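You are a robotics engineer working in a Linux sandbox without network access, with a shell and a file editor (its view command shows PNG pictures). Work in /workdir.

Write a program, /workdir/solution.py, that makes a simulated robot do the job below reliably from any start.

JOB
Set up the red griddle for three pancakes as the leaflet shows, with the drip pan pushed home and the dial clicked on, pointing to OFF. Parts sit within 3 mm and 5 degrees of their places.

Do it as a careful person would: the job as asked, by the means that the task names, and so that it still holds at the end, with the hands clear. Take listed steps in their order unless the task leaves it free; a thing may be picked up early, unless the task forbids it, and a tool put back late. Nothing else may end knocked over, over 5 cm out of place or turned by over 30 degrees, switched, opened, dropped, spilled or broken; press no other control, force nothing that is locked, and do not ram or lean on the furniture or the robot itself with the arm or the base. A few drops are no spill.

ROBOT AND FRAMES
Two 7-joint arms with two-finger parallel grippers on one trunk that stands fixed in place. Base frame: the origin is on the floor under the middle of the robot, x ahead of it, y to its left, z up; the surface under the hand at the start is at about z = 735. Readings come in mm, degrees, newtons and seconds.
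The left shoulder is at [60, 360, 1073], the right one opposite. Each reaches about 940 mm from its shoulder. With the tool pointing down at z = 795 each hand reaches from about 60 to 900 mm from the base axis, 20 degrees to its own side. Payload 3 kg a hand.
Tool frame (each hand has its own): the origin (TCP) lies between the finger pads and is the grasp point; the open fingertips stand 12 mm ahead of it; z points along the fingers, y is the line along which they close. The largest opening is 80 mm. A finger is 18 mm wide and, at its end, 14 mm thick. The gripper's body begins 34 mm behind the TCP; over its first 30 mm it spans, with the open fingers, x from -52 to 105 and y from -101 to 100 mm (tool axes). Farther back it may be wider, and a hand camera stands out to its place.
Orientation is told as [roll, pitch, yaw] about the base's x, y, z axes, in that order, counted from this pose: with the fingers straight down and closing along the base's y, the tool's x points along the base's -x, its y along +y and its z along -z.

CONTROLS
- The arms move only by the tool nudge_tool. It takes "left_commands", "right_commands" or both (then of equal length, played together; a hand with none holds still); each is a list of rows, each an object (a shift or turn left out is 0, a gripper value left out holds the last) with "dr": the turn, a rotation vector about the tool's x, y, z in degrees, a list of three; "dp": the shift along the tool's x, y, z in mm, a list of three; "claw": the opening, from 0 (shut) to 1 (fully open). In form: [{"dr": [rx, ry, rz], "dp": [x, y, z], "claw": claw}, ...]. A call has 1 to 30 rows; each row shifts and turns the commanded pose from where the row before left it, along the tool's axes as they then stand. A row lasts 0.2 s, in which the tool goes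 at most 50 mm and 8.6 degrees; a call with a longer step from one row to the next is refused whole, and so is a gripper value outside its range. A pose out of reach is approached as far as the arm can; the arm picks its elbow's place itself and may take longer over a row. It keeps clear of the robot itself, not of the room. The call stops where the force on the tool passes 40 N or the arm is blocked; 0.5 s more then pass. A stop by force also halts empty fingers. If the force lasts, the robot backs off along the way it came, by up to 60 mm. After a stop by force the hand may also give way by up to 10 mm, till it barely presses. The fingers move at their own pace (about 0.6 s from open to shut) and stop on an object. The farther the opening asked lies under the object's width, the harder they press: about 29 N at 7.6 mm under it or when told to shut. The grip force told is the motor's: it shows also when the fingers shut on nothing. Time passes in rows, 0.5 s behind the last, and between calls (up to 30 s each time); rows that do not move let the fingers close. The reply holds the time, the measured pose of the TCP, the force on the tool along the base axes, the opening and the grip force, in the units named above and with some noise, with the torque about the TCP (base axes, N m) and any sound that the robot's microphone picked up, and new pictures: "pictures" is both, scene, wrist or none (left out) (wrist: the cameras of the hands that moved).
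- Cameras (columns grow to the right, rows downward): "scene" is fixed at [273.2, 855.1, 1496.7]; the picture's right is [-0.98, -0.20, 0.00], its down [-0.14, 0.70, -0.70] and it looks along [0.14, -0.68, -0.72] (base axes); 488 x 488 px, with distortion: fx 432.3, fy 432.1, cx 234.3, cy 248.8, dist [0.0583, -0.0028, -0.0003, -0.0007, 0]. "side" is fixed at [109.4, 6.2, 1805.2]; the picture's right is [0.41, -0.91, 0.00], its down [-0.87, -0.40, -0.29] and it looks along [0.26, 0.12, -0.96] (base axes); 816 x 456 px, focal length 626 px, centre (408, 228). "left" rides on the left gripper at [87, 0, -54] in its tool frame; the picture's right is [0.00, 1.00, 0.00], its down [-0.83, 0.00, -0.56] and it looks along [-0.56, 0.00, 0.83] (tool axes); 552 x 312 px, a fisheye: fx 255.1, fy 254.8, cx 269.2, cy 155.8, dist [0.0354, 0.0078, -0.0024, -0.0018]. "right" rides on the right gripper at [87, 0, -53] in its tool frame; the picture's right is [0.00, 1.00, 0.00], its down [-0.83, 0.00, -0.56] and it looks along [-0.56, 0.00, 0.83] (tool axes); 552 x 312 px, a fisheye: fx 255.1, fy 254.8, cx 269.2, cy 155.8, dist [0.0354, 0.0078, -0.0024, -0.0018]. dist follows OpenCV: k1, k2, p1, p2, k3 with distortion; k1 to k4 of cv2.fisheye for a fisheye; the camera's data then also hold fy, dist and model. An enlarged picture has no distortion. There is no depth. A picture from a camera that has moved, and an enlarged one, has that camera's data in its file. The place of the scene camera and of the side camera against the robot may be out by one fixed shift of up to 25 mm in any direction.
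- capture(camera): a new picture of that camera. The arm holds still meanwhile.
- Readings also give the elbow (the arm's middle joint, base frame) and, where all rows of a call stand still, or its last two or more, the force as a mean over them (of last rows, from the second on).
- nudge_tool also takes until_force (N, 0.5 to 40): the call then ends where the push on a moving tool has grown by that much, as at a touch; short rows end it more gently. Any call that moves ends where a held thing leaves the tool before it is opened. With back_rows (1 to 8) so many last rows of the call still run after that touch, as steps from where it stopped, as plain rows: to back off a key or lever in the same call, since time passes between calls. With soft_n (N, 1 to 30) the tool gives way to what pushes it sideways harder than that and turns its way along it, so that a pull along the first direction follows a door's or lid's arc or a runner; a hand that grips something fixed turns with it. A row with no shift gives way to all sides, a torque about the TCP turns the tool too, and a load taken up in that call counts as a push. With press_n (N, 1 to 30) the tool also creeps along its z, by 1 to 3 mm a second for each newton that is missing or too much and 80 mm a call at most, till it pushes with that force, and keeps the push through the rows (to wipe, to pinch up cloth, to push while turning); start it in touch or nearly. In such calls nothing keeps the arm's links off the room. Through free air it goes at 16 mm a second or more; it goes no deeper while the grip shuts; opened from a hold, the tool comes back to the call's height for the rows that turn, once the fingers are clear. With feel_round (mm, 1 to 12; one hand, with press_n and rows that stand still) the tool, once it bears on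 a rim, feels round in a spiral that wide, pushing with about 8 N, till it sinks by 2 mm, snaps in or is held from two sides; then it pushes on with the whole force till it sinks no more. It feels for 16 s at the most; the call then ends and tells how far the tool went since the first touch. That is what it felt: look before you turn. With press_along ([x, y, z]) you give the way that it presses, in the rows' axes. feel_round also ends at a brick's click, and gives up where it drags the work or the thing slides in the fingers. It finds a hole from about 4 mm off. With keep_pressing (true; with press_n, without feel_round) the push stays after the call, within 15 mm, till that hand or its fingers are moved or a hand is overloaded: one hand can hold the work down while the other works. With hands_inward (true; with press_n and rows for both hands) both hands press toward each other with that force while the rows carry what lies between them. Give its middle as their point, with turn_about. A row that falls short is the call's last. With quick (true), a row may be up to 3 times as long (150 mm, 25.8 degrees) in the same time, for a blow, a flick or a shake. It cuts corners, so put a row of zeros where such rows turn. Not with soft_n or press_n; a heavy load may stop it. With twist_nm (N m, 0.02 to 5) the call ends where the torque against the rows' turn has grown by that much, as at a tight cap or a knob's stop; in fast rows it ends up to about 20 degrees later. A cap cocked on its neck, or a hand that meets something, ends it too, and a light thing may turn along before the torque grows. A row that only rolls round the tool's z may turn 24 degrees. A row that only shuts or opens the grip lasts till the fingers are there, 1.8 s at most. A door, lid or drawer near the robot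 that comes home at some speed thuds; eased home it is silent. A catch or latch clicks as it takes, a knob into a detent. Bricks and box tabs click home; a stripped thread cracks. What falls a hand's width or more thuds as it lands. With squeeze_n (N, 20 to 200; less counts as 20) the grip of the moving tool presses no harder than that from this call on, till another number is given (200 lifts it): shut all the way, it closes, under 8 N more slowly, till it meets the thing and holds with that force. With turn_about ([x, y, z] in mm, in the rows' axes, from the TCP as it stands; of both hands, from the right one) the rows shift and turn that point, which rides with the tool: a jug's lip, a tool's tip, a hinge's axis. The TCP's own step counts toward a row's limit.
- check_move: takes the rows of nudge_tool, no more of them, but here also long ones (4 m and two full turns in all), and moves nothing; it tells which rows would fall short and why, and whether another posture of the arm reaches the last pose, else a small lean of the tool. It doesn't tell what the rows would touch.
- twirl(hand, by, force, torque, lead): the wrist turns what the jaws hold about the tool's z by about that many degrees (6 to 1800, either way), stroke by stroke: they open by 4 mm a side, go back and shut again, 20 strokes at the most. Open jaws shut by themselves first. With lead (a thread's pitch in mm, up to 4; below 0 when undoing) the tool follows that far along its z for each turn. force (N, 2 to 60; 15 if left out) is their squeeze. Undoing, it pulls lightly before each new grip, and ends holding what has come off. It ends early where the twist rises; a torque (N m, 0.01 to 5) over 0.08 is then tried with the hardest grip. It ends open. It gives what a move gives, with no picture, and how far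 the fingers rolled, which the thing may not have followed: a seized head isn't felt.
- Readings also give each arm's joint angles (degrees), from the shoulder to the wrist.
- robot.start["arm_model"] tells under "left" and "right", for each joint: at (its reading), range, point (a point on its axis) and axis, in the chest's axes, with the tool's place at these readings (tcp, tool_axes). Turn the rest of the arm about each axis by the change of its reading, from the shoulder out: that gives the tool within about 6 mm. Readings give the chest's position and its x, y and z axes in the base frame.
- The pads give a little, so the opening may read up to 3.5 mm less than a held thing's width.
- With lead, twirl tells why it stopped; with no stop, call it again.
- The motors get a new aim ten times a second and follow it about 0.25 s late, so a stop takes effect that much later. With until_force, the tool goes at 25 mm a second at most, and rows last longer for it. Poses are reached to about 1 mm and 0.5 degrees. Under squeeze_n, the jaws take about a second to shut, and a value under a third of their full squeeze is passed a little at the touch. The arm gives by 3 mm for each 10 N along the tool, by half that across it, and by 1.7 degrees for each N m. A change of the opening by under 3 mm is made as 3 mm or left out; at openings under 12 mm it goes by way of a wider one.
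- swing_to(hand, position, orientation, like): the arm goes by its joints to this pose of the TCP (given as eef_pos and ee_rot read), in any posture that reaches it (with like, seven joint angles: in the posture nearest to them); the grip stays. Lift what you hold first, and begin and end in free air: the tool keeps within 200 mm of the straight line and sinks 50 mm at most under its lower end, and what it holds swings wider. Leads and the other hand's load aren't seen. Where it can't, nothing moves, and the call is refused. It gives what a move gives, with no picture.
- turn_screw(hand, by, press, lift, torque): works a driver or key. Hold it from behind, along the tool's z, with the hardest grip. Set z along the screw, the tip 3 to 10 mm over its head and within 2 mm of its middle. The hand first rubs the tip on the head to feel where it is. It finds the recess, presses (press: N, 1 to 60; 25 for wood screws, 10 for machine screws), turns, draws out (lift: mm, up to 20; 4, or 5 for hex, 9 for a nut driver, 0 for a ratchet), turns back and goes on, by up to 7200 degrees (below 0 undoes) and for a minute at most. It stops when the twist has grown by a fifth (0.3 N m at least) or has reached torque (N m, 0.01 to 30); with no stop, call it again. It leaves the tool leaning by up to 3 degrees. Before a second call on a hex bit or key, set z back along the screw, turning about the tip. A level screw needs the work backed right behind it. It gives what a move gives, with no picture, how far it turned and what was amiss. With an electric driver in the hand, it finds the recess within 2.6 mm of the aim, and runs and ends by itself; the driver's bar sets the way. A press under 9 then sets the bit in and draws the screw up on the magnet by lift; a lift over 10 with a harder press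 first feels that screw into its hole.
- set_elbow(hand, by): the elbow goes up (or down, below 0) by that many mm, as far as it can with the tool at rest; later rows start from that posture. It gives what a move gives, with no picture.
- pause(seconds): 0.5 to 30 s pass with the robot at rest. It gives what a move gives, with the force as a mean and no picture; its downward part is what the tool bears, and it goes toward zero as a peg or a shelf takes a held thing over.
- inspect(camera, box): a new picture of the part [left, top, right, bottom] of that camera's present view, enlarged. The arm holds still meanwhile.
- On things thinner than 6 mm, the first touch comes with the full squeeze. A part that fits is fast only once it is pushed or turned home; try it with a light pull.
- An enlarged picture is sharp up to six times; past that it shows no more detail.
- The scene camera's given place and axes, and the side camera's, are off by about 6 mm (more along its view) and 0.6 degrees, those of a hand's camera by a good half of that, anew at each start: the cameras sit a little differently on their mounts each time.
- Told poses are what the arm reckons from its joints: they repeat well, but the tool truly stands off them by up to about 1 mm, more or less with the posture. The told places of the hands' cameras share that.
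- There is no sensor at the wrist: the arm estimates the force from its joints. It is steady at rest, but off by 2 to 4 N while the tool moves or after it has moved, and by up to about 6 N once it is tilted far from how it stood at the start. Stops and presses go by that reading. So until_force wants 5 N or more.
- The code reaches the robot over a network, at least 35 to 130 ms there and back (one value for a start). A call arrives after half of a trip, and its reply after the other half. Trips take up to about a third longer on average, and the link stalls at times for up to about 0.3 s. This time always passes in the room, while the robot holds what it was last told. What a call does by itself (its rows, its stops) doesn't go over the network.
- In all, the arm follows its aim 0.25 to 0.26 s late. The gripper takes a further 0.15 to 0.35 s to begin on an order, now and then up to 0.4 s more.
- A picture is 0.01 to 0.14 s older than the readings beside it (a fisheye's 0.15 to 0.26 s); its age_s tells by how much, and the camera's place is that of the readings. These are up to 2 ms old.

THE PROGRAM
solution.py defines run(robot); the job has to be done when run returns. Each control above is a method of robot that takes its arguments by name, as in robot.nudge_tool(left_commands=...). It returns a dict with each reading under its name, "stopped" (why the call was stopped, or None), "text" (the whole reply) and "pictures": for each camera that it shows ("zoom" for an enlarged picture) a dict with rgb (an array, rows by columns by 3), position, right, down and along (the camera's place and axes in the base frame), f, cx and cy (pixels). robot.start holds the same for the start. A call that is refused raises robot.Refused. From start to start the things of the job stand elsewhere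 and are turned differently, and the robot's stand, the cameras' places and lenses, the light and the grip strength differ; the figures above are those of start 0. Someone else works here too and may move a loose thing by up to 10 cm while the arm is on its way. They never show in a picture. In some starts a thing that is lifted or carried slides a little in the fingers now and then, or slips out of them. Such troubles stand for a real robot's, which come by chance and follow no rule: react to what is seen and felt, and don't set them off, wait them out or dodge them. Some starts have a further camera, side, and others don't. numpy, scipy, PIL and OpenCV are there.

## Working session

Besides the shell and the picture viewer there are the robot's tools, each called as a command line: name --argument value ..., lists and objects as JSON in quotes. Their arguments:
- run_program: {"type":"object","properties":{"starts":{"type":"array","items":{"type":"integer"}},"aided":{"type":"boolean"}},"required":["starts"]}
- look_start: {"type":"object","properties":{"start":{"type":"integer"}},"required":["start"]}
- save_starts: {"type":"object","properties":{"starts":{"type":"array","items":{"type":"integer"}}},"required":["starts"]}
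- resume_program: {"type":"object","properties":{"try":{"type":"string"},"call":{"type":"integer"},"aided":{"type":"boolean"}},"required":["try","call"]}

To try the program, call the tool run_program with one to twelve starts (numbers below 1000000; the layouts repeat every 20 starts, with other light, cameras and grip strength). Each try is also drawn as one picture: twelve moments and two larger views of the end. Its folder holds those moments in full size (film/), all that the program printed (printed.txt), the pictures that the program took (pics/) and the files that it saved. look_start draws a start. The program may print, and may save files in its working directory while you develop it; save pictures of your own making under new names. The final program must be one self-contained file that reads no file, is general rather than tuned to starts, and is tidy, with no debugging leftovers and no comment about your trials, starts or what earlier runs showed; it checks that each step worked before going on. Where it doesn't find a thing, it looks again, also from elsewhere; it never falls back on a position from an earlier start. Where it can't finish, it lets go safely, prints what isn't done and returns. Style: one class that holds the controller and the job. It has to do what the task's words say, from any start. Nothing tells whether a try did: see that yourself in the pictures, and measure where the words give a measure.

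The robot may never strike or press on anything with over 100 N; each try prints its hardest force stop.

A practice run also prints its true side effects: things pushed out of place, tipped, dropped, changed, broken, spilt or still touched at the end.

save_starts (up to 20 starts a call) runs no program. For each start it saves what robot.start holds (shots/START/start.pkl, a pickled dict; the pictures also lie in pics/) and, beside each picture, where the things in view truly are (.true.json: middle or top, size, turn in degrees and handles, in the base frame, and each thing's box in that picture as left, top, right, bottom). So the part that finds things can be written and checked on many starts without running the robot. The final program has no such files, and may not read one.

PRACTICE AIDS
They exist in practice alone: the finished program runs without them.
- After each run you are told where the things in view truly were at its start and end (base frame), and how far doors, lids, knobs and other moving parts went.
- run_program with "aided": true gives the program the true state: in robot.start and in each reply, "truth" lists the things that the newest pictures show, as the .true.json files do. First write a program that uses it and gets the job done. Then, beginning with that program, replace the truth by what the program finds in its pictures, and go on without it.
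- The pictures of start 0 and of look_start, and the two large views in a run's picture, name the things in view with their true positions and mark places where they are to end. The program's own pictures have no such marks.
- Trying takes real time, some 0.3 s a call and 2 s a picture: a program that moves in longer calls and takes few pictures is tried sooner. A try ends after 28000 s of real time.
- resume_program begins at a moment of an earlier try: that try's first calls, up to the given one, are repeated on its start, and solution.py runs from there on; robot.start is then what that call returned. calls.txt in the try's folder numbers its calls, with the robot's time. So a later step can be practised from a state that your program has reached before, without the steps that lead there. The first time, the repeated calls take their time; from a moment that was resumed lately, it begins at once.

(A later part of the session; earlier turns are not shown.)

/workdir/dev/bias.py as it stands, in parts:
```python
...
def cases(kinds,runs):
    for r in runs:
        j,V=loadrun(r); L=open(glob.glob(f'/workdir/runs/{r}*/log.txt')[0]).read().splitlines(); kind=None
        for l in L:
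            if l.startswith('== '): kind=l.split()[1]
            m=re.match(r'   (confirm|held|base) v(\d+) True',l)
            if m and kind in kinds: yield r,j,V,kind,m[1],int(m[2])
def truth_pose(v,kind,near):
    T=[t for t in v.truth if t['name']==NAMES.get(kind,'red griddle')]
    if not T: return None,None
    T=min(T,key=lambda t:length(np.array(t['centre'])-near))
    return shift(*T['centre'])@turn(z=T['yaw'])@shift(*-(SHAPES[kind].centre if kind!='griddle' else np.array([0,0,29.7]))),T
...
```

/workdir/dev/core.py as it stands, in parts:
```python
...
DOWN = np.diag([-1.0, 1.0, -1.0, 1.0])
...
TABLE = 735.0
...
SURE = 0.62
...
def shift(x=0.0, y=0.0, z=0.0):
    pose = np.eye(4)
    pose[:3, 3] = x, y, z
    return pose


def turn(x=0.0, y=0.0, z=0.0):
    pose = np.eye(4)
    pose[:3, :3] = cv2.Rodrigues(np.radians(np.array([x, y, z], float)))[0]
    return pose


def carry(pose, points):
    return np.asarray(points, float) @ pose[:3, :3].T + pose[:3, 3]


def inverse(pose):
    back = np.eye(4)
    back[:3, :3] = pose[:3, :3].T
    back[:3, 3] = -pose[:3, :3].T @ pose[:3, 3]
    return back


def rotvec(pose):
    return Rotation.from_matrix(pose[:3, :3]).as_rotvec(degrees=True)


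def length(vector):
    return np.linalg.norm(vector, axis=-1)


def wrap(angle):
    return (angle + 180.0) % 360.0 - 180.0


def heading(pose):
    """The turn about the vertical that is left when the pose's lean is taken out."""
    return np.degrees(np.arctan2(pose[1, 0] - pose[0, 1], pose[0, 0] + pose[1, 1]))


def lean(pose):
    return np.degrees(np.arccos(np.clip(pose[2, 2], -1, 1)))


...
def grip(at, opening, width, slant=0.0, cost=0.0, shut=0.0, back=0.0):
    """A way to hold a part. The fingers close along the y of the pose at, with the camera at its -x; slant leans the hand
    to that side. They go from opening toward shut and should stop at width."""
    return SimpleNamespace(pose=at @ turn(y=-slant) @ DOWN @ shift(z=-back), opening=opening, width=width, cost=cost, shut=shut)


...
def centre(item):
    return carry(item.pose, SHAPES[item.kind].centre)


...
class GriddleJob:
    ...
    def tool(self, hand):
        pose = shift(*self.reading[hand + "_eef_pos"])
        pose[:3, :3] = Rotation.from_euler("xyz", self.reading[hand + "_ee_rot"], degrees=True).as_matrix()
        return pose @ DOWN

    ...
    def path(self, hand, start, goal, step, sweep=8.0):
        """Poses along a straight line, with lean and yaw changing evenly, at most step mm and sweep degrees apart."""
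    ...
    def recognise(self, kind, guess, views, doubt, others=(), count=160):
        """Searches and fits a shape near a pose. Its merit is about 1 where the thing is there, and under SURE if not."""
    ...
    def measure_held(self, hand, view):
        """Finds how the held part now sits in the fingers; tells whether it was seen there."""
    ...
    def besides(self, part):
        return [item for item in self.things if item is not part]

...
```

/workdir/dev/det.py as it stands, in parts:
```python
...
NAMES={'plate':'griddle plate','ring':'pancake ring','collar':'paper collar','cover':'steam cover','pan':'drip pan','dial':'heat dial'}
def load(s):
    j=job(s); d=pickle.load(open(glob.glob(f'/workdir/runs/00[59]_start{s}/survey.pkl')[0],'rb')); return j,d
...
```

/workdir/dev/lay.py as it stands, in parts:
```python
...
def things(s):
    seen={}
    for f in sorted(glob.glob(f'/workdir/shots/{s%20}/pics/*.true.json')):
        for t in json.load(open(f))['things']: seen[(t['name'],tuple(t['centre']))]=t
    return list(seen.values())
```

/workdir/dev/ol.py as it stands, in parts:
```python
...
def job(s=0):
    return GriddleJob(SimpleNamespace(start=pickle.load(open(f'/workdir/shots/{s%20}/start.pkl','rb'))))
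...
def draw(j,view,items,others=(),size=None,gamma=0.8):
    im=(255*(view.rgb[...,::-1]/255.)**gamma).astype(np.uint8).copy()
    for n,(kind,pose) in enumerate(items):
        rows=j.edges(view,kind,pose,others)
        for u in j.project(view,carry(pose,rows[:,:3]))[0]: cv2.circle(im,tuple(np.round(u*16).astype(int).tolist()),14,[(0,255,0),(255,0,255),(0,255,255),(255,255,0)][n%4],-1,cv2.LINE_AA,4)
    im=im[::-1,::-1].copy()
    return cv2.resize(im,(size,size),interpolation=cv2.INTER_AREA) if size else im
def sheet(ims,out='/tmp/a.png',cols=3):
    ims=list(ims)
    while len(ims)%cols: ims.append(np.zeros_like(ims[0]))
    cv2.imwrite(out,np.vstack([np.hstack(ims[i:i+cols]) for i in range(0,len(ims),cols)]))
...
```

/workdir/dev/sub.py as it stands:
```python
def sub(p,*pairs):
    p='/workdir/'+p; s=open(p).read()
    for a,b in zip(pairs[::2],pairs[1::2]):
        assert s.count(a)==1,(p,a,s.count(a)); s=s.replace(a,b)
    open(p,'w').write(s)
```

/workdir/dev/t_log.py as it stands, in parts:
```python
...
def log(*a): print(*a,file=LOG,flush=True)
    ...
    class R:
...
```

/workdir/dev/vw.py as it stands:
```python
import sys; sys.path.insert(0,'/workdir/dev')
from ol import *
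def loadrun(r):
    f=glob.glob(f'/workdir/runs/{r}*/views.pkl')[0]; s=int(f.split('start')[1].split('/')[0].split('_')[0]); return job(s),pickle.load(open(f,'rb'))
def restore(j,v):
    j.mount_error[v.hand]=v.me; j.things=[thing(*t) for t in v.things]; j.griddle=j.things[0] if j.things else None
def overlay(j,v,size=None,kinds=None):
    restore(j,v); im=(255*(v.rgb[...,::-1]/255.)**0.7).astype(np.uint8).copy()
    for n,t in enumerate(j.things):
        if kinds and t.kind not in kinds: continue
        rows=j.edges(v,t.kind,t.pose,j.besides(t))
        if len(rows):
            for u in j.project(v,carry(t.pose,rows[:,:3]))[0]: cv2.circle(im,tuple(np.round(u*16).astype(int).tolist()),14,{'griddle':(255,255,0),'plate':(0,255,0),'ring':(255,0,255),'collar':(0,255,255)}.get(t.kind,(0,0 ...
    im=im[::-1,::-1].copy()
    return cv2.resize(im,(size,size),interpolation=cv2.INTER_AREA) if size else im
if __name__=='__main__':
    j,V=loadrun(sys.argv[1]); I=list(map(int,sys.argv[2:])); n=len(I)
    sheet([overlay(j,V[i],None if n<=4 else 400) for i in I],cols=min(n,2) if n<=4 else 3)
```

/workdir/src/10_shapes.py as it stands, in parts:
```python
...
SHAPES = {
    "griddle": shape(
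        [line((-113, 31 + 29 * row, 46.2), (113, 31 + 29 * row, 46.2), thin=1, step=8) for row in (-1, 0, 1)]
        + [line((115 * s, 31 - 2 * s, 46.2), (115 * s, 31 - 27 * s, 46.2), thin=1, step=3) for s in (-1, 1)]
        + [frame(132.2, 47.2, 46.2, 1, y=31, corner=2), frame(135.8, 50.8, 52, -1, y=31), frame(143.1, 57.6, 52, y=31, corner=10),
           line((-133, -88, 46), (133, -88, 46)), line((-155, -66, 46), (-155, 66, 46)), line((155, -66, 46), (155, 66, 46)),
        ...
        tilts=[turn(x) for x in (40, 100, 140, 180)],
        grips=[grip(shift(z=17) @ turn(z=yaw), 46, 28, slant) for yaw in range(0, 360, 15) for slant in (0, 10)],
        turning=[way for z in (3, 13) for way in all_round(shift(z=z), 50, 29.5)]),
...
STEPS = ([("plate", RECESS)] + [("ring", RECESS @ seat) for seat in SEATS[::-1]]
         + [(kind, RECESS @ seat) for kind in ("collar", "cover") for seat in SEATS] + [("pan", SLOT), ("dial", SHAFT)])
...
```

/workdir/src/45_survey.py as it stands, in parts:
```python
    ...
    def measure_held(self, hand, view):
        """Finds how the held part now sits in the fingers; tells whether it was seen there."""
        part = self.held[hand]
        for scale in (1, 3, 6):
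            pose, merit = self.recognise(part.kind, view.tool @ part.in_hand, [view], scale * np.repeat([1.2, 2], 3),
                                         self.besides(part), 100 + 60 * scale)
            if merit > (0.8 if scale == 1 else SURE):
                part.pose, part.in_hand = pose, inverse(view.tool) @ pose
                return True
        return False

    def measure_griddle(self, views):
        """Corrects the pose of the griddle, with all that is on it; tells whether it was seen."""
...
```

View /tmp/a.png

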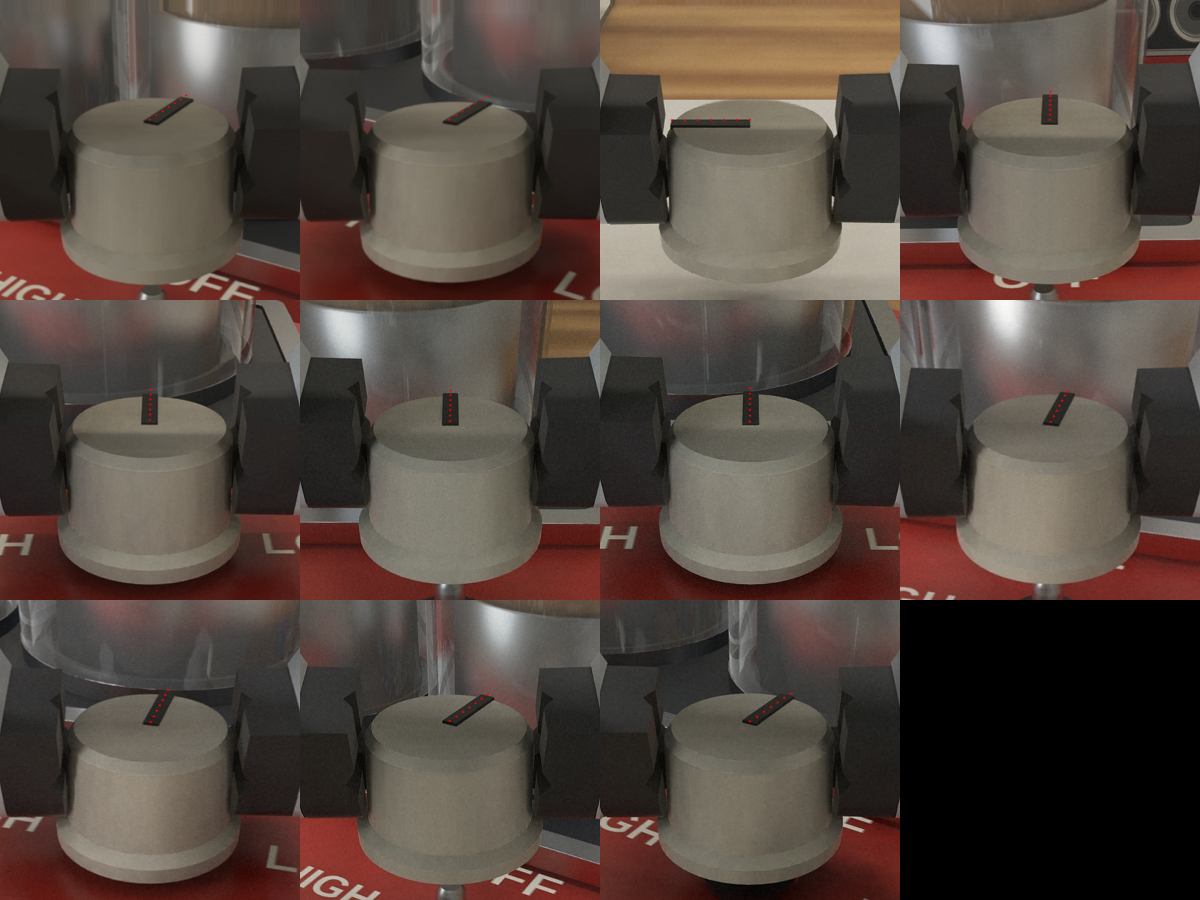

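```bash
cd /workdir/dev && python3 - <<'E'
from sub import sub
sub('src/10_shapes.py','''grips=[grip(shift(z=17) @ turn(z=yaw), 46, 28, slant) for yaw in range(0, 360, 15) for slant in (0, 10)],''',
'''grips=[grip(shift(z=17) @ turn(z=yaw), 46, 28, slant, abs((yaw + 45) % 90 - 45) / 12)
               for yaw in range(0, 360, 15) for slant in (0, 10)],''')
sub('src/45_survey.py','''        """Finds how the held part now sits in the fingers; tells whether it was seen there."""
        part = self.held[hand]
        for scale in (1, 3, 6):
            pose, merit = self.recognise(part.kind, view.tool @ part.in_hand, [view], scale * np.repeat([1.2, 2], 3),
                                         self.besides(part), 100 + 60 * scale)
            if merit > (0.8 if scale == 1 else SURE):
''','''        """Finds how the held part now sits in the fingers; tells whether it was seen there.
        The dial's strip shows only at a low angle, too poorly to trust a small twist."""
        part = self.held[hand]
        guess = view.tool @ part.in_hand
        for scale in (1, 3, 6):
            pose, merit = self.recognise(part.kind, guess, [view], scale * np.repeat([1.2, 2], 3), self.besides(part), 100 + 60 * scale)
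            twist = heading(inverse(guess) @ pose)
            if part.kind == "dial" and abs(twist) < 2.5:
                pose = pose @ turn(z=-twist)
            if merit > (0.8 if scale == 1 else SURE):
''')
E
cd /workdir && cat > dev/chk.py <<'E'
"""Final errors from the last logged truth of aided runs."""
import sys; sys.path.insert(0,'/workdir/dev')
from vw import *
from det import NAMES
for f in sorted(glob.glob(f'/workdir/runs/{sys.argv[1]}*/views.pkl')):
    V=pickle.load(open(f,'rb')); T={}
    for v in V[-3:]:
        for n in {t['name'] for t in v.truth}: T[n]=max(T.get(n,[]),[t for t in v.truth if t['name']==n],key=len)
    g=T['red griddle'][0]; G=shift(*g['centre'][:2],TABLE)@turn(z=g['yaw']); o=[]
    for k,n in NAMES.items():
        for t in T.get(n,[]):
            c=carry(inverse(G),t['centre']); e=min((c-carry(p,SHAPES[k].centre) for kk,p in STEPS if kk==k),key=length)
            o.append(f"{k[:3]} {e[0]:.0f},{e[1]:.0f},{e[2]:.0f}"+(f" y{wrap(t['yaw']-g['yaw']):.0f}" if SHAPES[k].keyed else '')+(f" t{t['tilt']}" if t['tilt']>1 else ''))
    print(f.split('/')[-2],' | '.join(o))
E
python3 dev/build.py dev/t_log.py; python3 dev/chk.py 020
```

```text
020_start10 pla 0,0,-0 y0 | rin -1,1,-0 | rin 0,-0,-0 | rin 1,0,-0 | col -1,1,-0 | col 0,-0,-0 | col -0,0,-0 | cov -1,-0,-0 | cov -0,0,-0 | cov 0,1,-0 | pan -0,-0,1 y0 t2 | dia -0,-2,-0 y2
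020_start11 pla 1,0,-0 y0 | rin 1,1,-0 | rin 1,-1,-0 | rin 1,0,-0 | col 1,-1,-0 | col 1,0,-0 | col 1,1,-0 | cov 1,-1,-0 | cov 1,1,-0 | cov 0,0,-0 | pan 0,-2,1 y1 | dia -1,-1,-0 y0
020_start12 pla -0,-1,-0 y0 | rin 0,-2,-0 | rin -1,0,-0 | rin 0,-2,-0 | col 0,-3,-0 | col 0,-2,-0 | col -0,0,-0 | cov 0,-1,-0 | cov 1,-1,-0 | cov 0,-0,-0 | pan -0,-0,1 y0 | dia 0,0,-1 y0
020_start13 pla -0,0,-0 y0 | rin -0,1,-0 | rin 0,1,-0 | rin 1,-0,-0 | col -0,1,-0 | col 2,-1,-0 | col 0,1,-0 | cov -0,-1,-0 | cov 1,1,-0 | cov 1,-0,-0 | pan 0,-2,0 y0 | dia -0,-1,-0 y0
020_start14 pla 1,0,-0 y0 | rin 1,-1,-0 | rin 0,0,-0 | rin 1,1,-0 | col 1,1,-0 | col 0,0,-0 | col 2,-1,-0 | cov 1,2,-0 | cov 1,-2,-0 | cov -1,0,-0 | pan -1,-1,0 y1 | dia 0,-0,-0 y3
```

run_program --starts '[15,16,17,18,19]' --aided true

```text
start 15: the program ran to its end; ended at 462 s after 262 calls; force stops 0; side effects: none; picture: runs/021_start15/film.png
truly, at the start (base frame, mm): red griddle middle [568.0, 234.0, 765.0], turned -85.0 degrees; griddle plate middle [495.0, 605.0, 758.0], turned 0.0 degrees; pancake ring middle [373.0, 440.0, 763.0], turned 19.0 degrees; paper collar middle [418.0, -86.0, 769.0], turned -72.0 degrees; steam cover middle [395.0, -232.0, 787.0], turned 175.0 degrees; pancake ring middle [494.0, 491.0, 763.0], turned -45.0 degrees; paper collar middle [410.0, 110.0, 761.0], turned -24.0 degrees; steam cover middle [495.0, -179.0, 788.0], turned -90.0 degrees; pancake ring middle [600.0, 475.0, 763.0], turned -90.0 degrees; paper collar middle [655.0, -37.0, 769.0], turned -147.0 degrees; steam cover middle [659.0, -195.0, 786.0], turned -149.0 degrees; drip pan middle [438.0, 3.0, 754.0], turned -90.0 degrees; heat dial middle [561.0, -73.0, 752.0], turned 41.0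 degrees; white prep board middle [495.0, -93.0, 739.0], turned -90.0 degrees; beater whisk middle [735.0, -311.0, 819.0], turned -90.0 degrees; whisk rack middle [735.0, -345.0, 800.0], turned -90.0 degrees
truly, at the end (base frame, mm): red griddle middle [568.0, 234.0, 765.0], turned -85.0 degrees; griddle plate middle [598.0, 236.0, 796.0], turned -85.0 degrees; pancake ring middle [587.0, 321.0, 806.0], turned -21.0 degrees; paper collar middle [600.0, 149.0, 812.0], turned -70.0 degrees; steam cover middle [593.0, 236.0, 831.0], turned 179.0 degrees; pancake ring middle [601.0, 149.0, 806.0], turned -40.0 degrees; paper collar middle [593.0, 235.0, 812.0], turned -65.0 degrees; steam cover middle [587.0, 322.0, 831.0], turned -86.0 degrees; pancake ring middle [593.0, 235.0, 806.0], turned -101.0 degrees; paper collar middle [588.0, 320.0, 812.0], turned -141.0 degrees; steam cover middle [601.0, 150.0, 831.0], turned -116.0 degrees; drip pan middle [496.0, 299.0, 755.0], turned -85.0 degrees; heat dial middle [518.0, 130.0, 792.0], turned -85.0 degrees; thumb nut middle [603.0, -722.0, 743.0], turned -90.0 degrees; brass pinion middle [603.0, -661.0, 743.0], turned -90.0 degrees; thumb nut middle [603.0, -784.0, 743.0], turned -90.0 degrees
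The griddle is set up.

start 16: the program ran to its end; ended at 511 s after 289 calls; force stops 0; side effects: none; picture: runs/021_start16/film.png
truly, at the start (base frame, mm): red griddle middle [551.0, 175.0, 765.0], turned -90.0 degrees; griddle plate middle [458.0, 589.0, 758.0], turned 8.0 degrees; pancake ring middle [399.0, 335.0, 760.0], turned 3.0 degrees; paper collar middle [409.0, -138.0, 769.0], turned 59.0 degrees; steam cover middle [383.0, -229.0, 788.0], turned -90.0 degrees; pancake ring middle [439.0, 458.0, 763.0], turned 113.0 degrees; paper collar middle [495.0, -132.0, 769.0], turned -90.0 degrees; steam cover middle [495.0, -229.0, 788.0], turned -90.0 degrees; pancake ring middle [625.0, 403.0, 763.0], turned -175.0 degrees; paper collar middle [636.0, -145.0, 769.0], turned 171.0 degrees; steam cover middle [607.0, -229.0, 788.0], turned -90.0 degrees; drip pan middle [374.0, 25.0, 750.0], turned -172.0 degrees; heat dial middle [585.0, -15.0, 752.0], turned -40.0 degrees; beater whisk middle [735.0, -361.0, 819.0], turned -90.0 degrees; beater whisk middle [735.0, -429.0, 819.0], turned -90.0 degrees; whisk rack middle [735.0, -395.0, 800.0], turned -90.0 degrees
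truly, at the end (base frame, mm): red griddle middle [551.0, 175.0, 765.0], turned -90.0 degrees; griddle plate middle [581.0, 175.0, 796.0], turned -90.0 degrees; pancake ring middle [577.0, 260.0, 806.0], turned 48.0 degrees; paper collar middle [576.0, 175.0, 812.0], turned 0.0 degrees; steam cover middle [577.0, 175.0, 831.0], turned -90.0 degrees; pancake ring middle [576.0, 175.0, 806.0], turned 69.0 degrees; paper collar middle [577.0, 260.0, 812.0], turned -89.0 degrees; steam cover middle [576.0, 261.0, 831.0], turned -86.0 degrees; pancake ring middle [576.0, 89.0, 806.0], turned 155.0 degrees; paper collar middle [577.0, 89.0, 812.0], turned -129.0 degrees; steam cover middle [577.0, 89.0, 831.0], turned -91.0 degrees; drip pan middle [484.0, 245.0, 756.0], turned -90.0 degrees; heat dial middle [492.0, 75.0, 792.0], turned -90.0 degrees; brass pinion middle [603.0, -711.0, 743.0], turned -90.0 degrees; brass pinion middle [603.0, -655.0, 743.0], turned -90.0 degrees; pump collar middle [610.0, 764.0, 744.0], turned -90.0 degrees
The griddle is set up.

start 17: the program ran to its end; ended at 590 s after 315 calls; force stops 1, the hardest at 40 N; side effects: none; picture: runs/021_start17/film.png
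truly, at the start (base frame, mm): red griddle middle [515.0, 119.0, 765.0], turned -85.0 degrees; griddle plate middle [445.0, 505.0, 758.0], turned 0.0 degrees; pancake ring middle [353.0, 262.0, 755.0], turned 178.0 degrees; paper collar middle [337.0, -179.0, 769.0], turned -90.0 degrees; steam cover middle [314.0, -329.0, 786.0], turned -137.0 degrees; pancake ring middle [361.0, 403.0, 763.0], turned -103.0 degrees; paper collar middle [449.0, -207.0, 769.0], turned -48.0 degrees; steam cover middle [436.0, -335.0, 786.0], turned -70.0 degrees; pancake ring middle [584.0, 385.0, 763.0], turned 24.0 degrees; paper collar middle [567.0, -102.0, 769.0], turned -71.0 degrees; steam cover middle [600.0, -301.0, 786.0], turned -117.0 degrees; drip pan middle [388.0, -97.0, 754.0], turned -90.0 degrees; heat dial middle [349.0, -4.0, 744.0], turned -176.0 degrees; leaflet middle [763.0, 68.0, 868.0], turned -96.0 degrees; beater whisk middle [685.0, -411.0, 819.0], turned -90.0 degrees; whisk rack middle [685.0, -445.0, 800.0], turned -90.0 degrees
truly, at the end (base frame, mm): red griddle middle [515.0, 119.0, 765.0], turned -85.0 degrees; griddle plate middle [546.0, 122.0, 796.0], turned -85.0 degrees; pancake ring middle [541.0, 122.0, 806.0], turned 153.0 degrees; paper collar middle [549.0, 36.0, 812.0], turned -87.0 degrees; steam cover middle [548.0, 36.0, 831.0], turned -132.0 degrees; pancake ring middle [533.0, 207.0, 806.0], turned -143.0 degrees; paper collar middle [542.0, 122.0, 812.0], turned -87.0 degrees; steam cover middle [540.0, 122.0, 831.0], turned -66.0 degrees; pancake ring middle [549.0, 36.0, 806.0], turned 28.0 degrees; paper collar middle [534.0, 207.0, 812.0], turned -34.0 degrees; steam cover middle [534.0, 208.0, 831.0], turned -97.0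 degrees; drip pan middle [443.0, 183.0, 756.0], turned -85.0 degrees; heat dial middle [466.0, 15.0, 792.0], turned -85.0 degrees; beater jar middle [585.0, -595.0, 791.0], turned -90.0 degrees; pump collar middle [560.0, 714.0, 744.0], turned -90.0 degrees; brass pinion middle [553.0, -705.0, 743.0], turned -90.0 degrees
The griddle is set up.

start 18: the program ran to its end; ended at 483 s after 269 calls; force stops 0; side effects: none; picture: runs/021_start18/film.png
truly, at the start (base frame, mm): red griddle middle [581.0, 126.0, 765.0], turned -91.0 degrees; griddle plate middle [502.0, 506.0, 758.0], turned 2.0 degrees; pancake ring middle [370.0, 243.0, 755.0], turned -74.0 degrees; paper collar middle [387.0, -179.0, 769.0], turned -90.0 degrees; steam cover middle [331.0, -295.0, 786.0], turned 16.0 degrees; pancake ring middle [430.0, 383.0, 763.0], turned -69.0 degrees; paper collar middle [495.0, -182.0, 769.0], turned -90.0 degrees; steam cover middle [495.0, -279.0, 788.0], turned -90.0 degrees; pancake ring middle [628.0, 355.0, 763.0], turned -26.0 degrees; paper collar middle [639.0, -141.0, 769.0], turned -34.0 degrees; steam cover middle [652.0, -247.0, 788.0], turned 120.0 degrees; drip pan middle [375.0, -77.0, 754.0], turned 66.0 degrees; heat dial middle [558.0, -75.0, 752.0], turned -13.0 degrees; leaflet middle [829.0, 168.0, 868.0], turned -96.0 degrees; white prep board middle [495.0, -193.0, 739.0], turned -90.0 degrees; beater whisk middle [735.0, -411.0, 819.0], turned -90.0 degrees
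truly, at the end (base frame, mm): red griddle middle [581.0, 126.0, 765.0], turned -91.0 degrees; griddle plate middle [611.0, 126.0, 796.0], turned -91.0 degrees; pancake ring middle [608.0, 212.0, 806.0], turned -30.0 degrees; paper collar middle [608.0, 212.0, 812.0], turned -91.0 degrees; steam cover middle [607.0, 212.0, 831.0], turned 15.0 degrees; pancake ring middle [606.0, 126.0, 806.0], turned -25.0 degrees; paper collar middle [606.0, 126.0, 812.0], turned -54.0 degrees; steam cover middle [606.0, 127.0, 831.0], turned -91.0 degrees; pancake ring middle [604.0, 39.0, 806.0], turned -13.0 degrees; paper collar middle [604.0, 39.0, 812.0], turned -7.0 degrees; steam cover middle [604.0, 40.0, 831.0], turned 122.0 degrees; drip pan middle [516.0, 198.0, 755.0], turned -91.0 degrees; heat dial middle [520.0, 28.0, 792.0], turned -91.0 degrees; beater jar middle [635.0, -595.0, 791.0], turned -90.0 degrees; pump collar middle [610.0, 714.0, 744.0], turned -90.0 degrees; brass pinion middle [603.0, -705.0, 743.0], turned -90.0 degrees
The griddle is set up.

start 19: the program ran to its end; ended at 546 s after 301 calls; force stops 0; side effects: none; picture: runs/021_start19/film.png
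truly, at the start (base frame, mm): red griddle middle [513.0, 222.0, 765.0], turned -91.0 degrees; griddle plate middle [413.0, 664.0, 758.0], turned 25.0 degrees; pancake ring middle [330.0, 483.0, 763.0], turned 54.0 degrees; paper collar middle [335.0, -76.0, 769.0], turned -91.0 degrees; steam cover middle [329.0, -176.0, 788.0], turned -91.0 degrees; pancake ring middle [426.0, 470.0, 763.0], turned -163.0 degrees; paper collar middle [418.0, -37.0, 769.0], turned -142.0 degrees; steam cover middle [461.0, -151.0, 788.0], turned 34.0 degrees; pancake ring middle [546.0, 461.0, 763.0], turned 53.0 degrees; paper collar middle [590.0, -76.0, 769.0], turned 169.0 degrees; steam cover middle [597.0, -220.0, 785.0], turned 0.0 degrees; drip pan middle [327.0, 78.0, 751.0], turned 25.0 degrees; heat dial middle [497.0, 17.0, 752.0], turned -128.0 degrees; leaflet middle [740.0, 154.0, 868.0], turned -89.0 degrees; white prep board middle [442.0, -92.0, 739.0], turned -91.0 degrees; beater whisk middle [685.0, -311.0, 819.0], turned -90.0 degrees
truly, at the end (base frame, mm): red griddle middle [513.0, 222.0, 765.0], turned -91.0 degrees; griddle plate middle [544.0, 222.0, 796.0], turned -91.0 degrees; pancake ring middle [541.0, 308.0, 806.0], turned 83.0 degrees; paper collar middle [538.0, 136.0, 812.0], turned -137.0 degrees; steam cover middle [539.0, 222.0, 831.0], turned -92.0 degrees; pancake ring middle [539.0, 222.0, 806.0], turned -119.0 degrees; paper collar middle [539.0, 222.0, 812.0], turned 173.0 degrees; steam cover middle [540.0, 308.0, 831.0], turned 33.0 degrees; pancake ring middle [538.0, 135.0, 806.0], turned 52.0 degrees; paper collar middle [541.0, 308.0, 812.0], turned 170.0 degrees; steam cover middle [538.0, 136.0, 831.0], turned 44.0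 degrees; drip pan middle [448.0, 294.0, 755.0], turned -91.0 degrees; heat dial middle [454.0, 123.0, 792.0], turned -90.0 degrees; thumb nut middle [553.0, -722.0, 743.0], turned -90.0 degrees; brass pinion middle [553.0, -661.0, 743.0], turned -90.0 degrees; thumb nut middle [553.0, -784.0, 743.0], turned -90.0 degrees
The griddle is set up.
```

```bash
cd /workdir; cat > dev/an.sh <<'E'
for d in /workdir/runs/$1*; do echo "--- $(basename $d)"; grep -E "SLIP|>>|False|-> None|cannot|! travel|! check|thud|crack|passed|Trace|Error" $d/log.txt | grep -v "spot False" | cut -c1-${2:-150}; done
E
sh dev/an.sh 021; python3 dev/chk.py 021; grep -n "! call" runs/021_start17/log.txt | grep -v TOUCH | cut -c1-220
```

```text
--- 021_start15
  approach -> False
  >> review call 255
--- 021_start16
  push -> False off [2.4 4.  1.2] w21.1 F[ 1.1 -2.4  1.4] J[30, 38, 13, 95, -9, 49, 47] yaw -1 strain 0.00
  push -> False off [1.  3.9 0.5] w21.1 F[-1.2 -1.   1.7] J[30, 38, 12, 94, -9, 49, 47] yaw -0 strain 0.00
  >> put_aside call 230
  >> review call 282
--- 021_start17
   confirm v46 False [0.08 0.13] d (0.0,0.0,0.0) y0.0 t[0. 0.] z7.2 lean 0.1 
  >> look_for call 116
  approach -> False
  push -> False off [2.5 3.1 0.7] w21.2 F[-1.2 -0.3 -1. ] J[33, 44, 13, 82, 0, 67, 38] yaw 5 strain 0.00
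  push -> False off [4.2 4.5 2.3] w21.2 F[0.6 1.  0.2] J[13, 24, 21, 118, -13, 41, 47] yaw 5 strain 0.00
   ! call 249 t451.5 nudge_tool stopped in row 6 (left hand): the force on the tool passed its limit at 40 N (the readings are from after the stop); t
  brace False left (-149.7,41.3,51.8) y134.9 t[  0.1 -45.6] w9.2 F[0.9 0.  1. ] J[-6, 26, 4, 132, 72, 47, -15]
  >> put_aside call 251
  >> review call 258
  check -> False off [420.1 -47.2   0.8]
  >> review call 308
--- 021_start18
   confirm v46 False [0.08 0.20] d (0.0,0.0,0.0) y0.0 t[0. 0.] z7.6 lean 0.1 
  >> look_for call 114
  approach -> False
  >> review call 262
--- 021_start19
  push -> False off [2.4 4.2 2.1] w21.2 F[ 0.2 -0.1 -1. ] J[0, 10, 6, 139, -1, 33, 6] yaw -1 strain 0.00
  line_up -> None w26.0 F[ 0.6  0.1 -1.6] J[67, 45, -1, 88, -12, 43, 76]
  >> put_aside call 223
  >> review call 230
  check -> False off [416.9 -45.7  42.5]
  >> put_aside call 269
  >> review call 294
021_start15 pla 1,-1,-0 y0 | rin 1,1,-0 | rin 2,-1,-0 | rin 1,-1,-0 | col 2,-2,-0 | col 1,-1,-0 | col 2,1,-0 | cov 0,-1,-0 | cov 0,1,-0 | cov 1,-0,-0 | pan -1,0,0 y0 | dia -0,-1,-0 y0
021_start16 pla 0,-1,-0 y0 | rin 1,0,-0 | rin 0,-1,-0 | rin 0,-1,-0 | col 0,-1,-0 | col 1,0,-0 | col 0,0,-0 | cov 0,0,-0 | cov 0,-1,-0 | cov 0,0,-0 | pan 0,-1,1 y0 | dia 0,-1,-0 y0
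021_start17 pla -0,0,-0 y0 | rin -1,0,-0 | rin -0,-0,-0 | rin -0,1,-0 | col -0,1,-0 | col -1,1,-0 | col 0,1,-0 | cov -0,-0,-0 | cov -1,-1,-0 | cov -1,1,-0 | pan -0,0,1 y0 | dia -0,0,-0 y0
021_start18 pla -1,-1,-0 y0 | rin -0,-1,-0 | rin -0,-1,-0 | rin 1,-1,-0 | col -0,-1,-0 | col -0,-1,-0 | col 1,-1,-0 | cov -0,-2,-0 | cov -1,-1,-0 | cov -0,-2,-0 | pan -1,0,0 y0 | dia -1,-1,-0 y0
021_start19 pla -1,-0,-0 y0 | rin -0,0,-0 | rin -0,-0,-0 | rin 1,1,-0 | col -0,0,-0 | col -0,-0,-0 | col -0,0,-0 | cov -0,-0,-0 | cov -0,-1,-0 | cov -0,0,-0 | pan -1,0,0 y0 | dia 0,1,-0 y1
146:   ! call 249 t451.5 nudge_tool stopped in row 6 (left hand): the force on the tool passed its limit at 40 N (the readings are from after the stop); the commanded 
```

```bash
cd /workdir && sed -n '/== cover -86/,/== dial/p' runs/021_start17/log.txt | cut -c1-175 | grep -v "confirm"; sed -n '/== pan/,/== dial/p' runs/021_start19/log.txt | cut -c1-175 | head -24; sed -n '243,252p' runs/021_start17/calls.txt | cut -c1-300
```

```text
== cover -86 call 170 t295.5
  plan call 170 1s right cost 0.7 at (422.4,43.8,5.6) y85.1 t[-6.9  6. ] grip 0 yaw -15 lean 9 spot False
  seize -> True w21.2 F[-0.7  2.1 -0.2] J[4, 26, 0, 121, 11, 41, 11]
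   held v70 True [0.94] d (0.8,0.1,0.8) y0.0 t[-0.8 -0.8]
   base v71 True [1.08] d (-0.7,0.0,0.0) y-0.0 t[0. 0.] z-0.0
   ! call 183 t326.6 nudge_tool TOUCH 
   held v72 True [1.07] d (-0.7,-0.4,-0.1) y0.0 t[0.1 0.5]
  push -> True off [0.7 0.6 0.3] w21.2 F[-0.3 -0.1  0.7] J[42, 48, 11, 77, -9, 56, 50] yaw 4 strain 0.17
  check -> True off [ 0.8 -0.5  0.6]
== cover 0 call 187 t330.0
  plan call 187 1s right cost 1.3 at (442.5,-116.0,4.9) y85.1 t[1.7 7.8] grip 1 yaw 1 lean 16 spot False
  seize -> True w21.2 F[-1.  -1.1 -0.7] J[4, 8, -3, 150, 16, 38, -15]
   held v76 True [1.12] d (0.8,0.1,0.2) y0.0 t[-0.1 -0.5]
   base v77 True [1.06] d (0.4,0.0,-0.2) y-0.0 t[0. 0.] z-0.2
   ! call 199 t354.8 nudge_tool TOUCH 
   held v78 True [1.08] d (-1.0,0.5,-0.8) y-0.0 t[0.4 0.8]
  push -> False off [2.5 3.1 0.7] w21.2 F[-1.2 -0.3 -1. ] J[33, 44, 13, 82, 0, 67, 38] yaw 5 strain 0.00
   held v79 True [1.09] d (2.9,-0.5,0.0) y0.0 t[-0.4 -1.8]
   base v80 True [1.06] d (-0.2,-0.1,0.0) y-0.0 t[0. 0.] z-0.2
   held v81 True [1.15] d (-2.3,1.0,0.0) y0.0 t[0.6 1.8]
  push -> True off [1.9 0.  1.6] w21.2 F[ 0.3 -0.1 -0.1] J[33, 45, 13, 81, 1, 68, 39] yaw 4 strain 0.03
  check -> True off [ 0.4 -1.   0.1]
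== cover 86 call 210 t371.8
  plan call 210 0s left cost 2.3 at (424.4,-236.3,4.2) y85.1 t[3.5 8.5] grip 0 yaw -0 lean 9 spot False
  seize -> True w21.2 F[0.9 1.4 0.3] J[58, 61, 22, 62, -26, 71, 82]
   held v85 True [0.99] d (2.4,-0.4,0.6) y0.0 t[-0.5 -1.2]
   base v86 True [1.09] d (0.6,-0.0,0.0) y0.0 t[0. 0.] z-0.2
   ! call 223 t404.6 nudge_tool TOUCH 
   held v87 True [1.00] d (-3.7,1.2,-0.1) y-0.0 t[0.4 2.3]
  push -> False off [4.2 4.5 2.3] w21.2 F[0.6 1.  0.2] J[13, 24, 21, 118, -13, 41, 47] yaw 5 strain 0.00
   held v88 True [1.04] d (1.7,0.3,0.8) y-0.0 t[ 0.  -1.5]
   base v89 True [1.09] d (-0.1,0.1,0.1) y-0.0 t[0. 0.] z-0.1
   held v90 True [1.15] d (-0.8,-0.3,-0.1) y-0.0 t[-0.1  0.9]
  push -> True off [1.2 0.9 0.6] w21.2 F[3.2 0.9 0.9] J[14, 24, 20, 119, -13, 39, 48] yaw 5 strain 0.00
  check -> True off [ 1.6 -0.6  0.7]
== pan -70 call 234 t421.9
  plan call 234 0s right cost 2.9 at (203.9,-145.5,5.6) y-4.6 t[-0.  0.] grip 0 yaw 0 lean 0 spot False
  seize -> True w25.2 F[-1.3 -0.2  0.5] J[29, 21, 7, 153, -27, 6, 63]
   held v94 True [1.07] d (0.1,-1.0,1.1) y-0.1 t[ 0.7 -0. ]
   base v95 True [1.09] d (-0.2,-0.4,0.3) y0.0 t[0. 0.] z0.2
   ! call 248 t449.7 nudge_tool TOUCH 
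   ! call 249 t451.5 nudge_tool stopped in row 6 (left hand): the force on the tool passed its limit at 40 N (the readings are from after the stop); the commanded 
  brace False left (-149.7,41.3,51.8) y134.9 t[  0.1 -45.6] w9.2 F[0.9 0.  1. ] J[-6, 26, 4, 132, 72, 47, -15]
  >> put_aside call 251
   held v96 True [1.18] d (-0.1,-0.6,0.3) y0.3 t[0.1 0.2]
   ! call 255 t465.4 nudge_tool TOUCH 
  >> review call 258
   base v98 True [1.06] d (-0.2,0.4,-0.3) y-0.0 t[0. 0.] z-0.1
  review left ['pan', 'dial']
  check -> False off [420.1 -47.2   0.8]
  plan call 264 0s right cost 13.2 at (350.1,-19.1,7.4) y-0.8 t[ 0.1 -0. ] grip 1 yaw 4 lean 10 spot False
  seize -> True w25.2 F[-1.2  0.5  0.1] J[18, 26, -8, 148, -36, -3, 44]
   held v103 True [1.11] d (-0.0,-0.5,-0.2) y0.3 t[ 0.7 -0.1]
   base v104 True [1.09] d (0.2,-0.2,0.1) y0.0 t[0. 0.] z-0.1
   ! call 277 t504.2 nudge_tool TOUCH 
  brace True left (-152.2,40.7,49.5) y134.8 t[  0.1 -44.9] w0.0 F[-6.   5.8 23.8] J[-5, 26, 4, 132, 72, 46, -15]
     soft [-9.4  0.8  1.5] [-7.9  8.2 28.1] [array([ 0.2, 11. ,  0.1])]
     soft [-8.9  0.7  1.3] [-7.8  8.1 28.1] [array([0.3, 1.1, 0.1])]
     soft [-16.2  -1.9   3.2] [-7.1  8.3 27.7] [array([ 0.2, -0.1,  0.3])]
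  push -> True off [ 0.2 -0.1  0.3] w25.2 F[-2.9  3.7  0. ] J[39, 45, 18, 106, -41, 31, 82] yaw 5 strain 0.00
   base v105 True [1.09] d (0.2,-0.1,-0.0) y0.0 t[0. 0.] z-0.1
  check -> True off [ 0.6 -1.6  1.2]
== dial 100 call 289 t529.6
== pan -70 call 213 t367.6
  plan call 213 0s right cost 5.1 at (146.6,-183.6,3.4) y115.2 t[-0.7 -5.4] grip 1 yaw 114 lean 6 spot False
   confirm v84 True [1.14 0.74 0.73] d (0.8,1.2,-0.3) y0.4 t[ 0.3 -0.5] z2.9 lean 5.0 
   confirm v85 True [1.04 0.71 0.72] d (-0.1,0.1,0.7) y0.2 t[-0.2  0. ] z3.6 lean 5.1 
  seize -> True w26.0 F[ 0.5 -0.7 -0.2] J[24, 32, 25, 135, -25, 17, -46]
   held v86 True [0.77 0.86] d (0.5,-18.8,1.3) y-2.7 t[-12.3  -0.5]
   base v87 True [1.09] d (-0.9,0.4,0.6) y0.2 t[0. 0.] z0.5
  line_up -> None w26.0 F[ 0.6  0.1 -1.6] J[67, 45, -1, 88, -12, 43, 76]
  >> put_aside call 223
   held v88 True [0.77 0.47 0.83] d (0.3,21.0,-2.1) y0.8 t[0.  0.1]
   ! call 227 t394.7 nudge_tool TOUCH 
   confirm v89 True [1.14 1.03 1.09] d (-0.7,-2.2,-3.6) y2.1 t[ 0.9 -0.2] z8.0 lean 0.9 
  >> review call 230
   base v90 True [1.05] d (0.3,0.6,-0.2) y-0.2 t[0. 0.] z0.3
   confirm v90 True [1.15 1.13 1.13] d (-0.8,-0.8,-0.3) y-0.0 t[-0.9  0.4] z51.2 lean 1.0 cover
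   confirm v90 True [1.17 1.17 1.18] d (-0.0,0.1,-0.4) y-0.0 t[0. 0.] z51.0 lean 0.0 cover
   confirm v90 True [1.20 1.20 1.21] d (-0.2,-0.6,-0.4) y-0.0 t[-0. -0.] z51.1 lean 0.0 cover
  review left ['pan', 'dial']
  check -> False off [416.9 -45.7  42.5]
  plan call 236 0s right cost 2.8 at (346.9,-20.6,7.8) y-42.4 t[ 0.7 -0.6] grip 1 yaw -43 lean 11 spot False
   confirm v93 True [1.25 1.26 1.26] d (-0.2,-0.3,-0.7) y-0.0 t[-0.9 -0.1] z7.3 lean 0.1 
   confirm v94 True [1.13 1.05 1.05] d (0.3,0.0,0.8) y0.2 t[ 0.7 -0. ] z8.1 lean 0.7 
  seize -> True w25.3 F[-0.7  0.3  0.8] J[67, 31, -27, 140, 14, 12, 72]
   held v95 True [0.82] d (-0.3,-1.7,-0.2) y1.4 t[-1.2  0.6]
243 442.1 s nudge_tool
244 442.1 s inspect
245 442.2 s inspect
246 442.5 s check_move
247 447.5 s nudge_tool
248 449.7 s nudge_tool
249 451.5 s nudge_tool
250 452.9 s nudge_tool
251 456.9 s nudge_tool
252 462.5 s nudge_tool
```

```bash
cd /workdir && cat > dev/collect.py <<'E'
"""Collects the logged views of a kind with their true poses: collect.py kind what runs..."""
import sys; sys.path.insert(0,'/workdir/dev')
from bias import *
kind,what=sys.argv[1:3]; D=[]
runs=[f.split('/')[-2] for p in sys.argv[3:] for f in sorted(glob.glob(f'/workdir/runs/{p}*/views.pkl'))]
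for r,j,V,k,w,i in cases([kind],runs):
    if w!=what: continue
    v=V[i]; restore(j,v); c=[t for t in j.things if t.kind==kind]
    part=min(c,key=lambda t:length(centre(t)[:2]-v.tool[:2,3])); P,T=truth_pose(v,kind,centre(part))
    if P is None or T['tilt']>3: continue
    D.append((r,i,v,j.things.index(part),P,T))
pickle.dump(D,open(f'/tmp/{kind}_{what}.pkl','wb')); print(len(D))
E
python3 dev/collect.py cover held 020 021; python3 dev/collect.py pan held 020 021 014 016 019
cat > dev/held.py <<'E'
import sys; sys.path.insert(0,'/workdir/dev')
from vw import *
kind=sys.argv[1]; D=pickle.load(open(f'/tmp/{kind}_held.pkl','rb')); j=job(0); R={}; ims=[]
show=sys.argv[2].split(',') if len(sys.argv)>2 else []
for r,i,v,n,P,T in D:
    restore(j,v); part=j.things[n]; j.held[v.hand]=part; part.in_hand=inverse(v.tool)@part.pose; M=[]; f=j.recognise
    j.recognise=lambda *a,**k: (M.append(f(*a,**k)),M[-1])[1]
    prior=part.pose; ok=j.measure_held(v.hand,v); del j.recognise; p=part.pose
    ax=turn(z=heading(v.tool@DOWN))[:3,:3]; c=SHAPES[kind].centre
    e=(carry(p,c)-T['centre'])@ax; e0=(carry(prior,c)-T['centre'])@ax; up=P[2,3]-TABLE
    key='high' if up>75 else 'low'
    R.setdefault(key,[]).append([*e,*(rotvec(p@turn(z=-heading(p)))@ax)[:2],M[0][1],*e0])
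    if length(e[:2])>1.5 or not ok or len(M)>1: print(r[4:],i,key,e.round(1),'prior',e0.round(1),f"lean {lean(p):.1f}/{T['tilt']}",[round(float(m[1]),2) for m in M],ok)
    if f'{r[9:]}:{i}' in show: ims.append(draw(j,v,[(kind,p)],j.besides(part),gamma=.6))
    v.cache={}
for k,a in R.items(): a=np.array(a); print(k,len(a),'mean',np.mean(a,0),'sd',a.std(0))
if ims: sheet(ims,cols=2)
E
python3 dev/held.py cover 17:85,17:87,17:79,17:81
```

```text
38Traceback (most recent call last):
  File "/workdir/dev/collect.py", line 11, in <module>
    D.append((r,i,v,j.things.index(part),P,T))
                    ~~~~~~~~~~~~~~^^^^^^
ValueError: The truth value of an array with more than one element is ambiguous. Use a.any() or a.all()
Traceback (most recent call last):
  File "/workdir/dev/held.py", line 3, in <module>
    kind=sys.argv[1]; D=pickle.load(open(f'/tmp/{kind}_held.pkl','rb')); j=job(0); R={}; ims=[]
                                    ~~~~^^^^^^^^^^^^^^^^^^^^^^^^^^^^^^
FileNotFoundError: [Errno 2] No such file or directory: '/tmp/cover_held.pkl'
```

View /tmp/a.png

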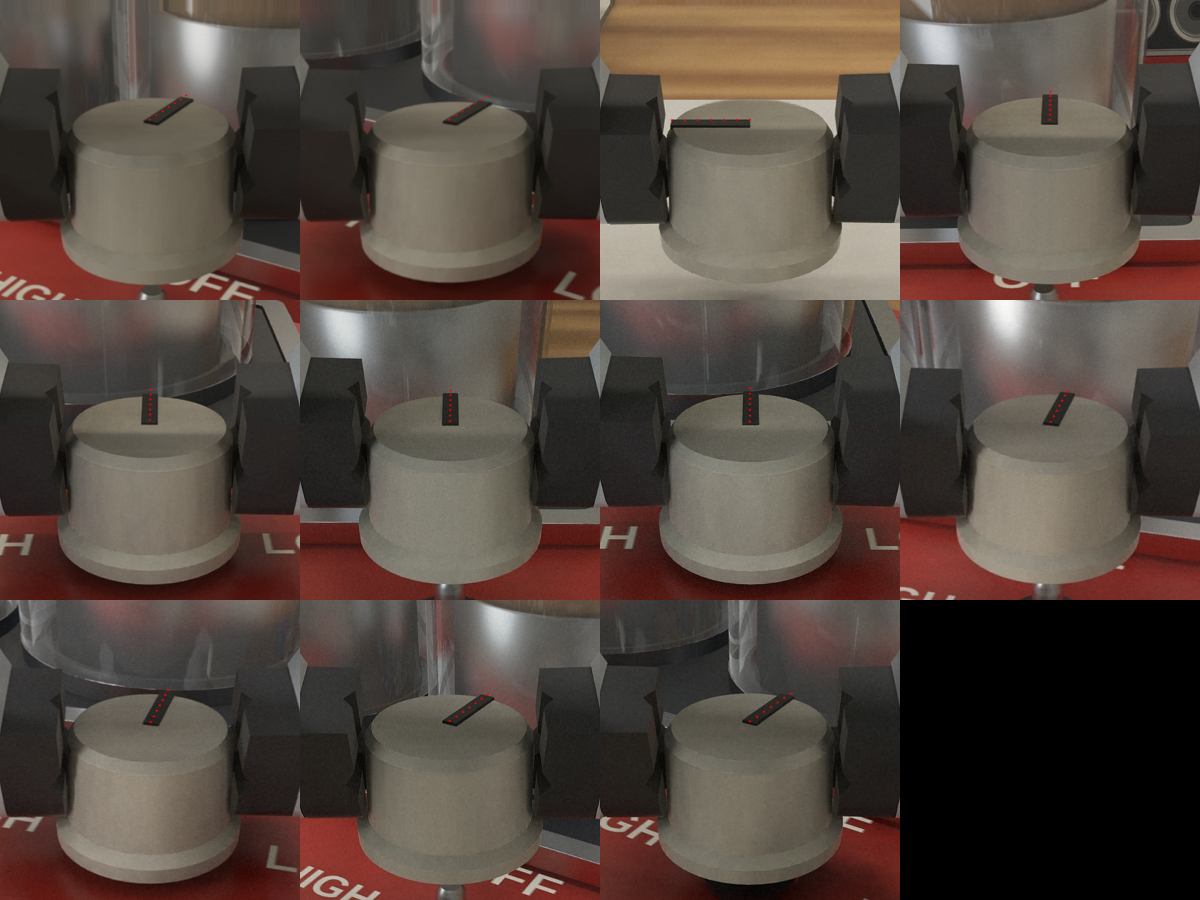

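```bash
cd /workdir && sed -i 's/j.things.index(part)/[t is part for t in j.things].index(True)/' dev/collect.py && python3 dev/collect.py cover held 020 021 && python3 dev/held.py cover 17:85,17:87,17:79,17:81
```

```text
72
start10 77 high [-1.6  0.6  1.1] prior [-1.6 -0.5  0.6] lean 1.3/1 [1.04] True
start11 65 high [ 1.4  1.8 -0.2] prior [ 0.7  1.1 -0.1] lean 0.9/0 [1.12] True
start11 67 low [-0.4  1.6  0.4] prior [0.3 2.  0.3] lean 1.2/1 [1.09] True
start15 67 low [-1.   2.1  0.2] prior [-0.5  1.4 -0.2] lean 0.6/1 [1.07] True
start15 72 high [ 2.2  1.6 -1. ] prior [ 1.3  0.3 -1.3] lean 1.0/1 [0.86] True
start17 70 high [ 1.1  1.1 -0.3] prior [ 0.5  0.2 -0.6] lean 1.0/1 [0.96] True
start17 79 high [ 2.   0.8 -0.8] prior [ 0.5  1.  -0.9] lean 2.1/1 [1.14] True
start17 85 high [ 2.  -1.  -0.1] prior [ 0.5 -0.9 -0.6] lean 1.2/1 [0.96] True
start18 70 high [ 2.   1.1 -1.7] prior [ 1.7  1.2 -1.9] lean 0.8/1 [1.1] True
start18 82 high [-3.5  1.6  2.4] prior [-0.2  0.   7.8] lean 0.2/1 [1.05] True
high 36 mean [ 0.24  0.26 -0.   -0.01 -0.53  1.04  0.27  0.22 -0.27] sd [1.11 0.77 0.77 0.57 0.82 0.08 0.82 0.64 1.58]
low 36 mean [-0.43  0.23  0.1   0.01  0.72  1.09  0.05  0.25  0.1 ] sd [0.48 0.76 0.63 0.4  0.63 0.08 0.83 0.76 0.77]
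```

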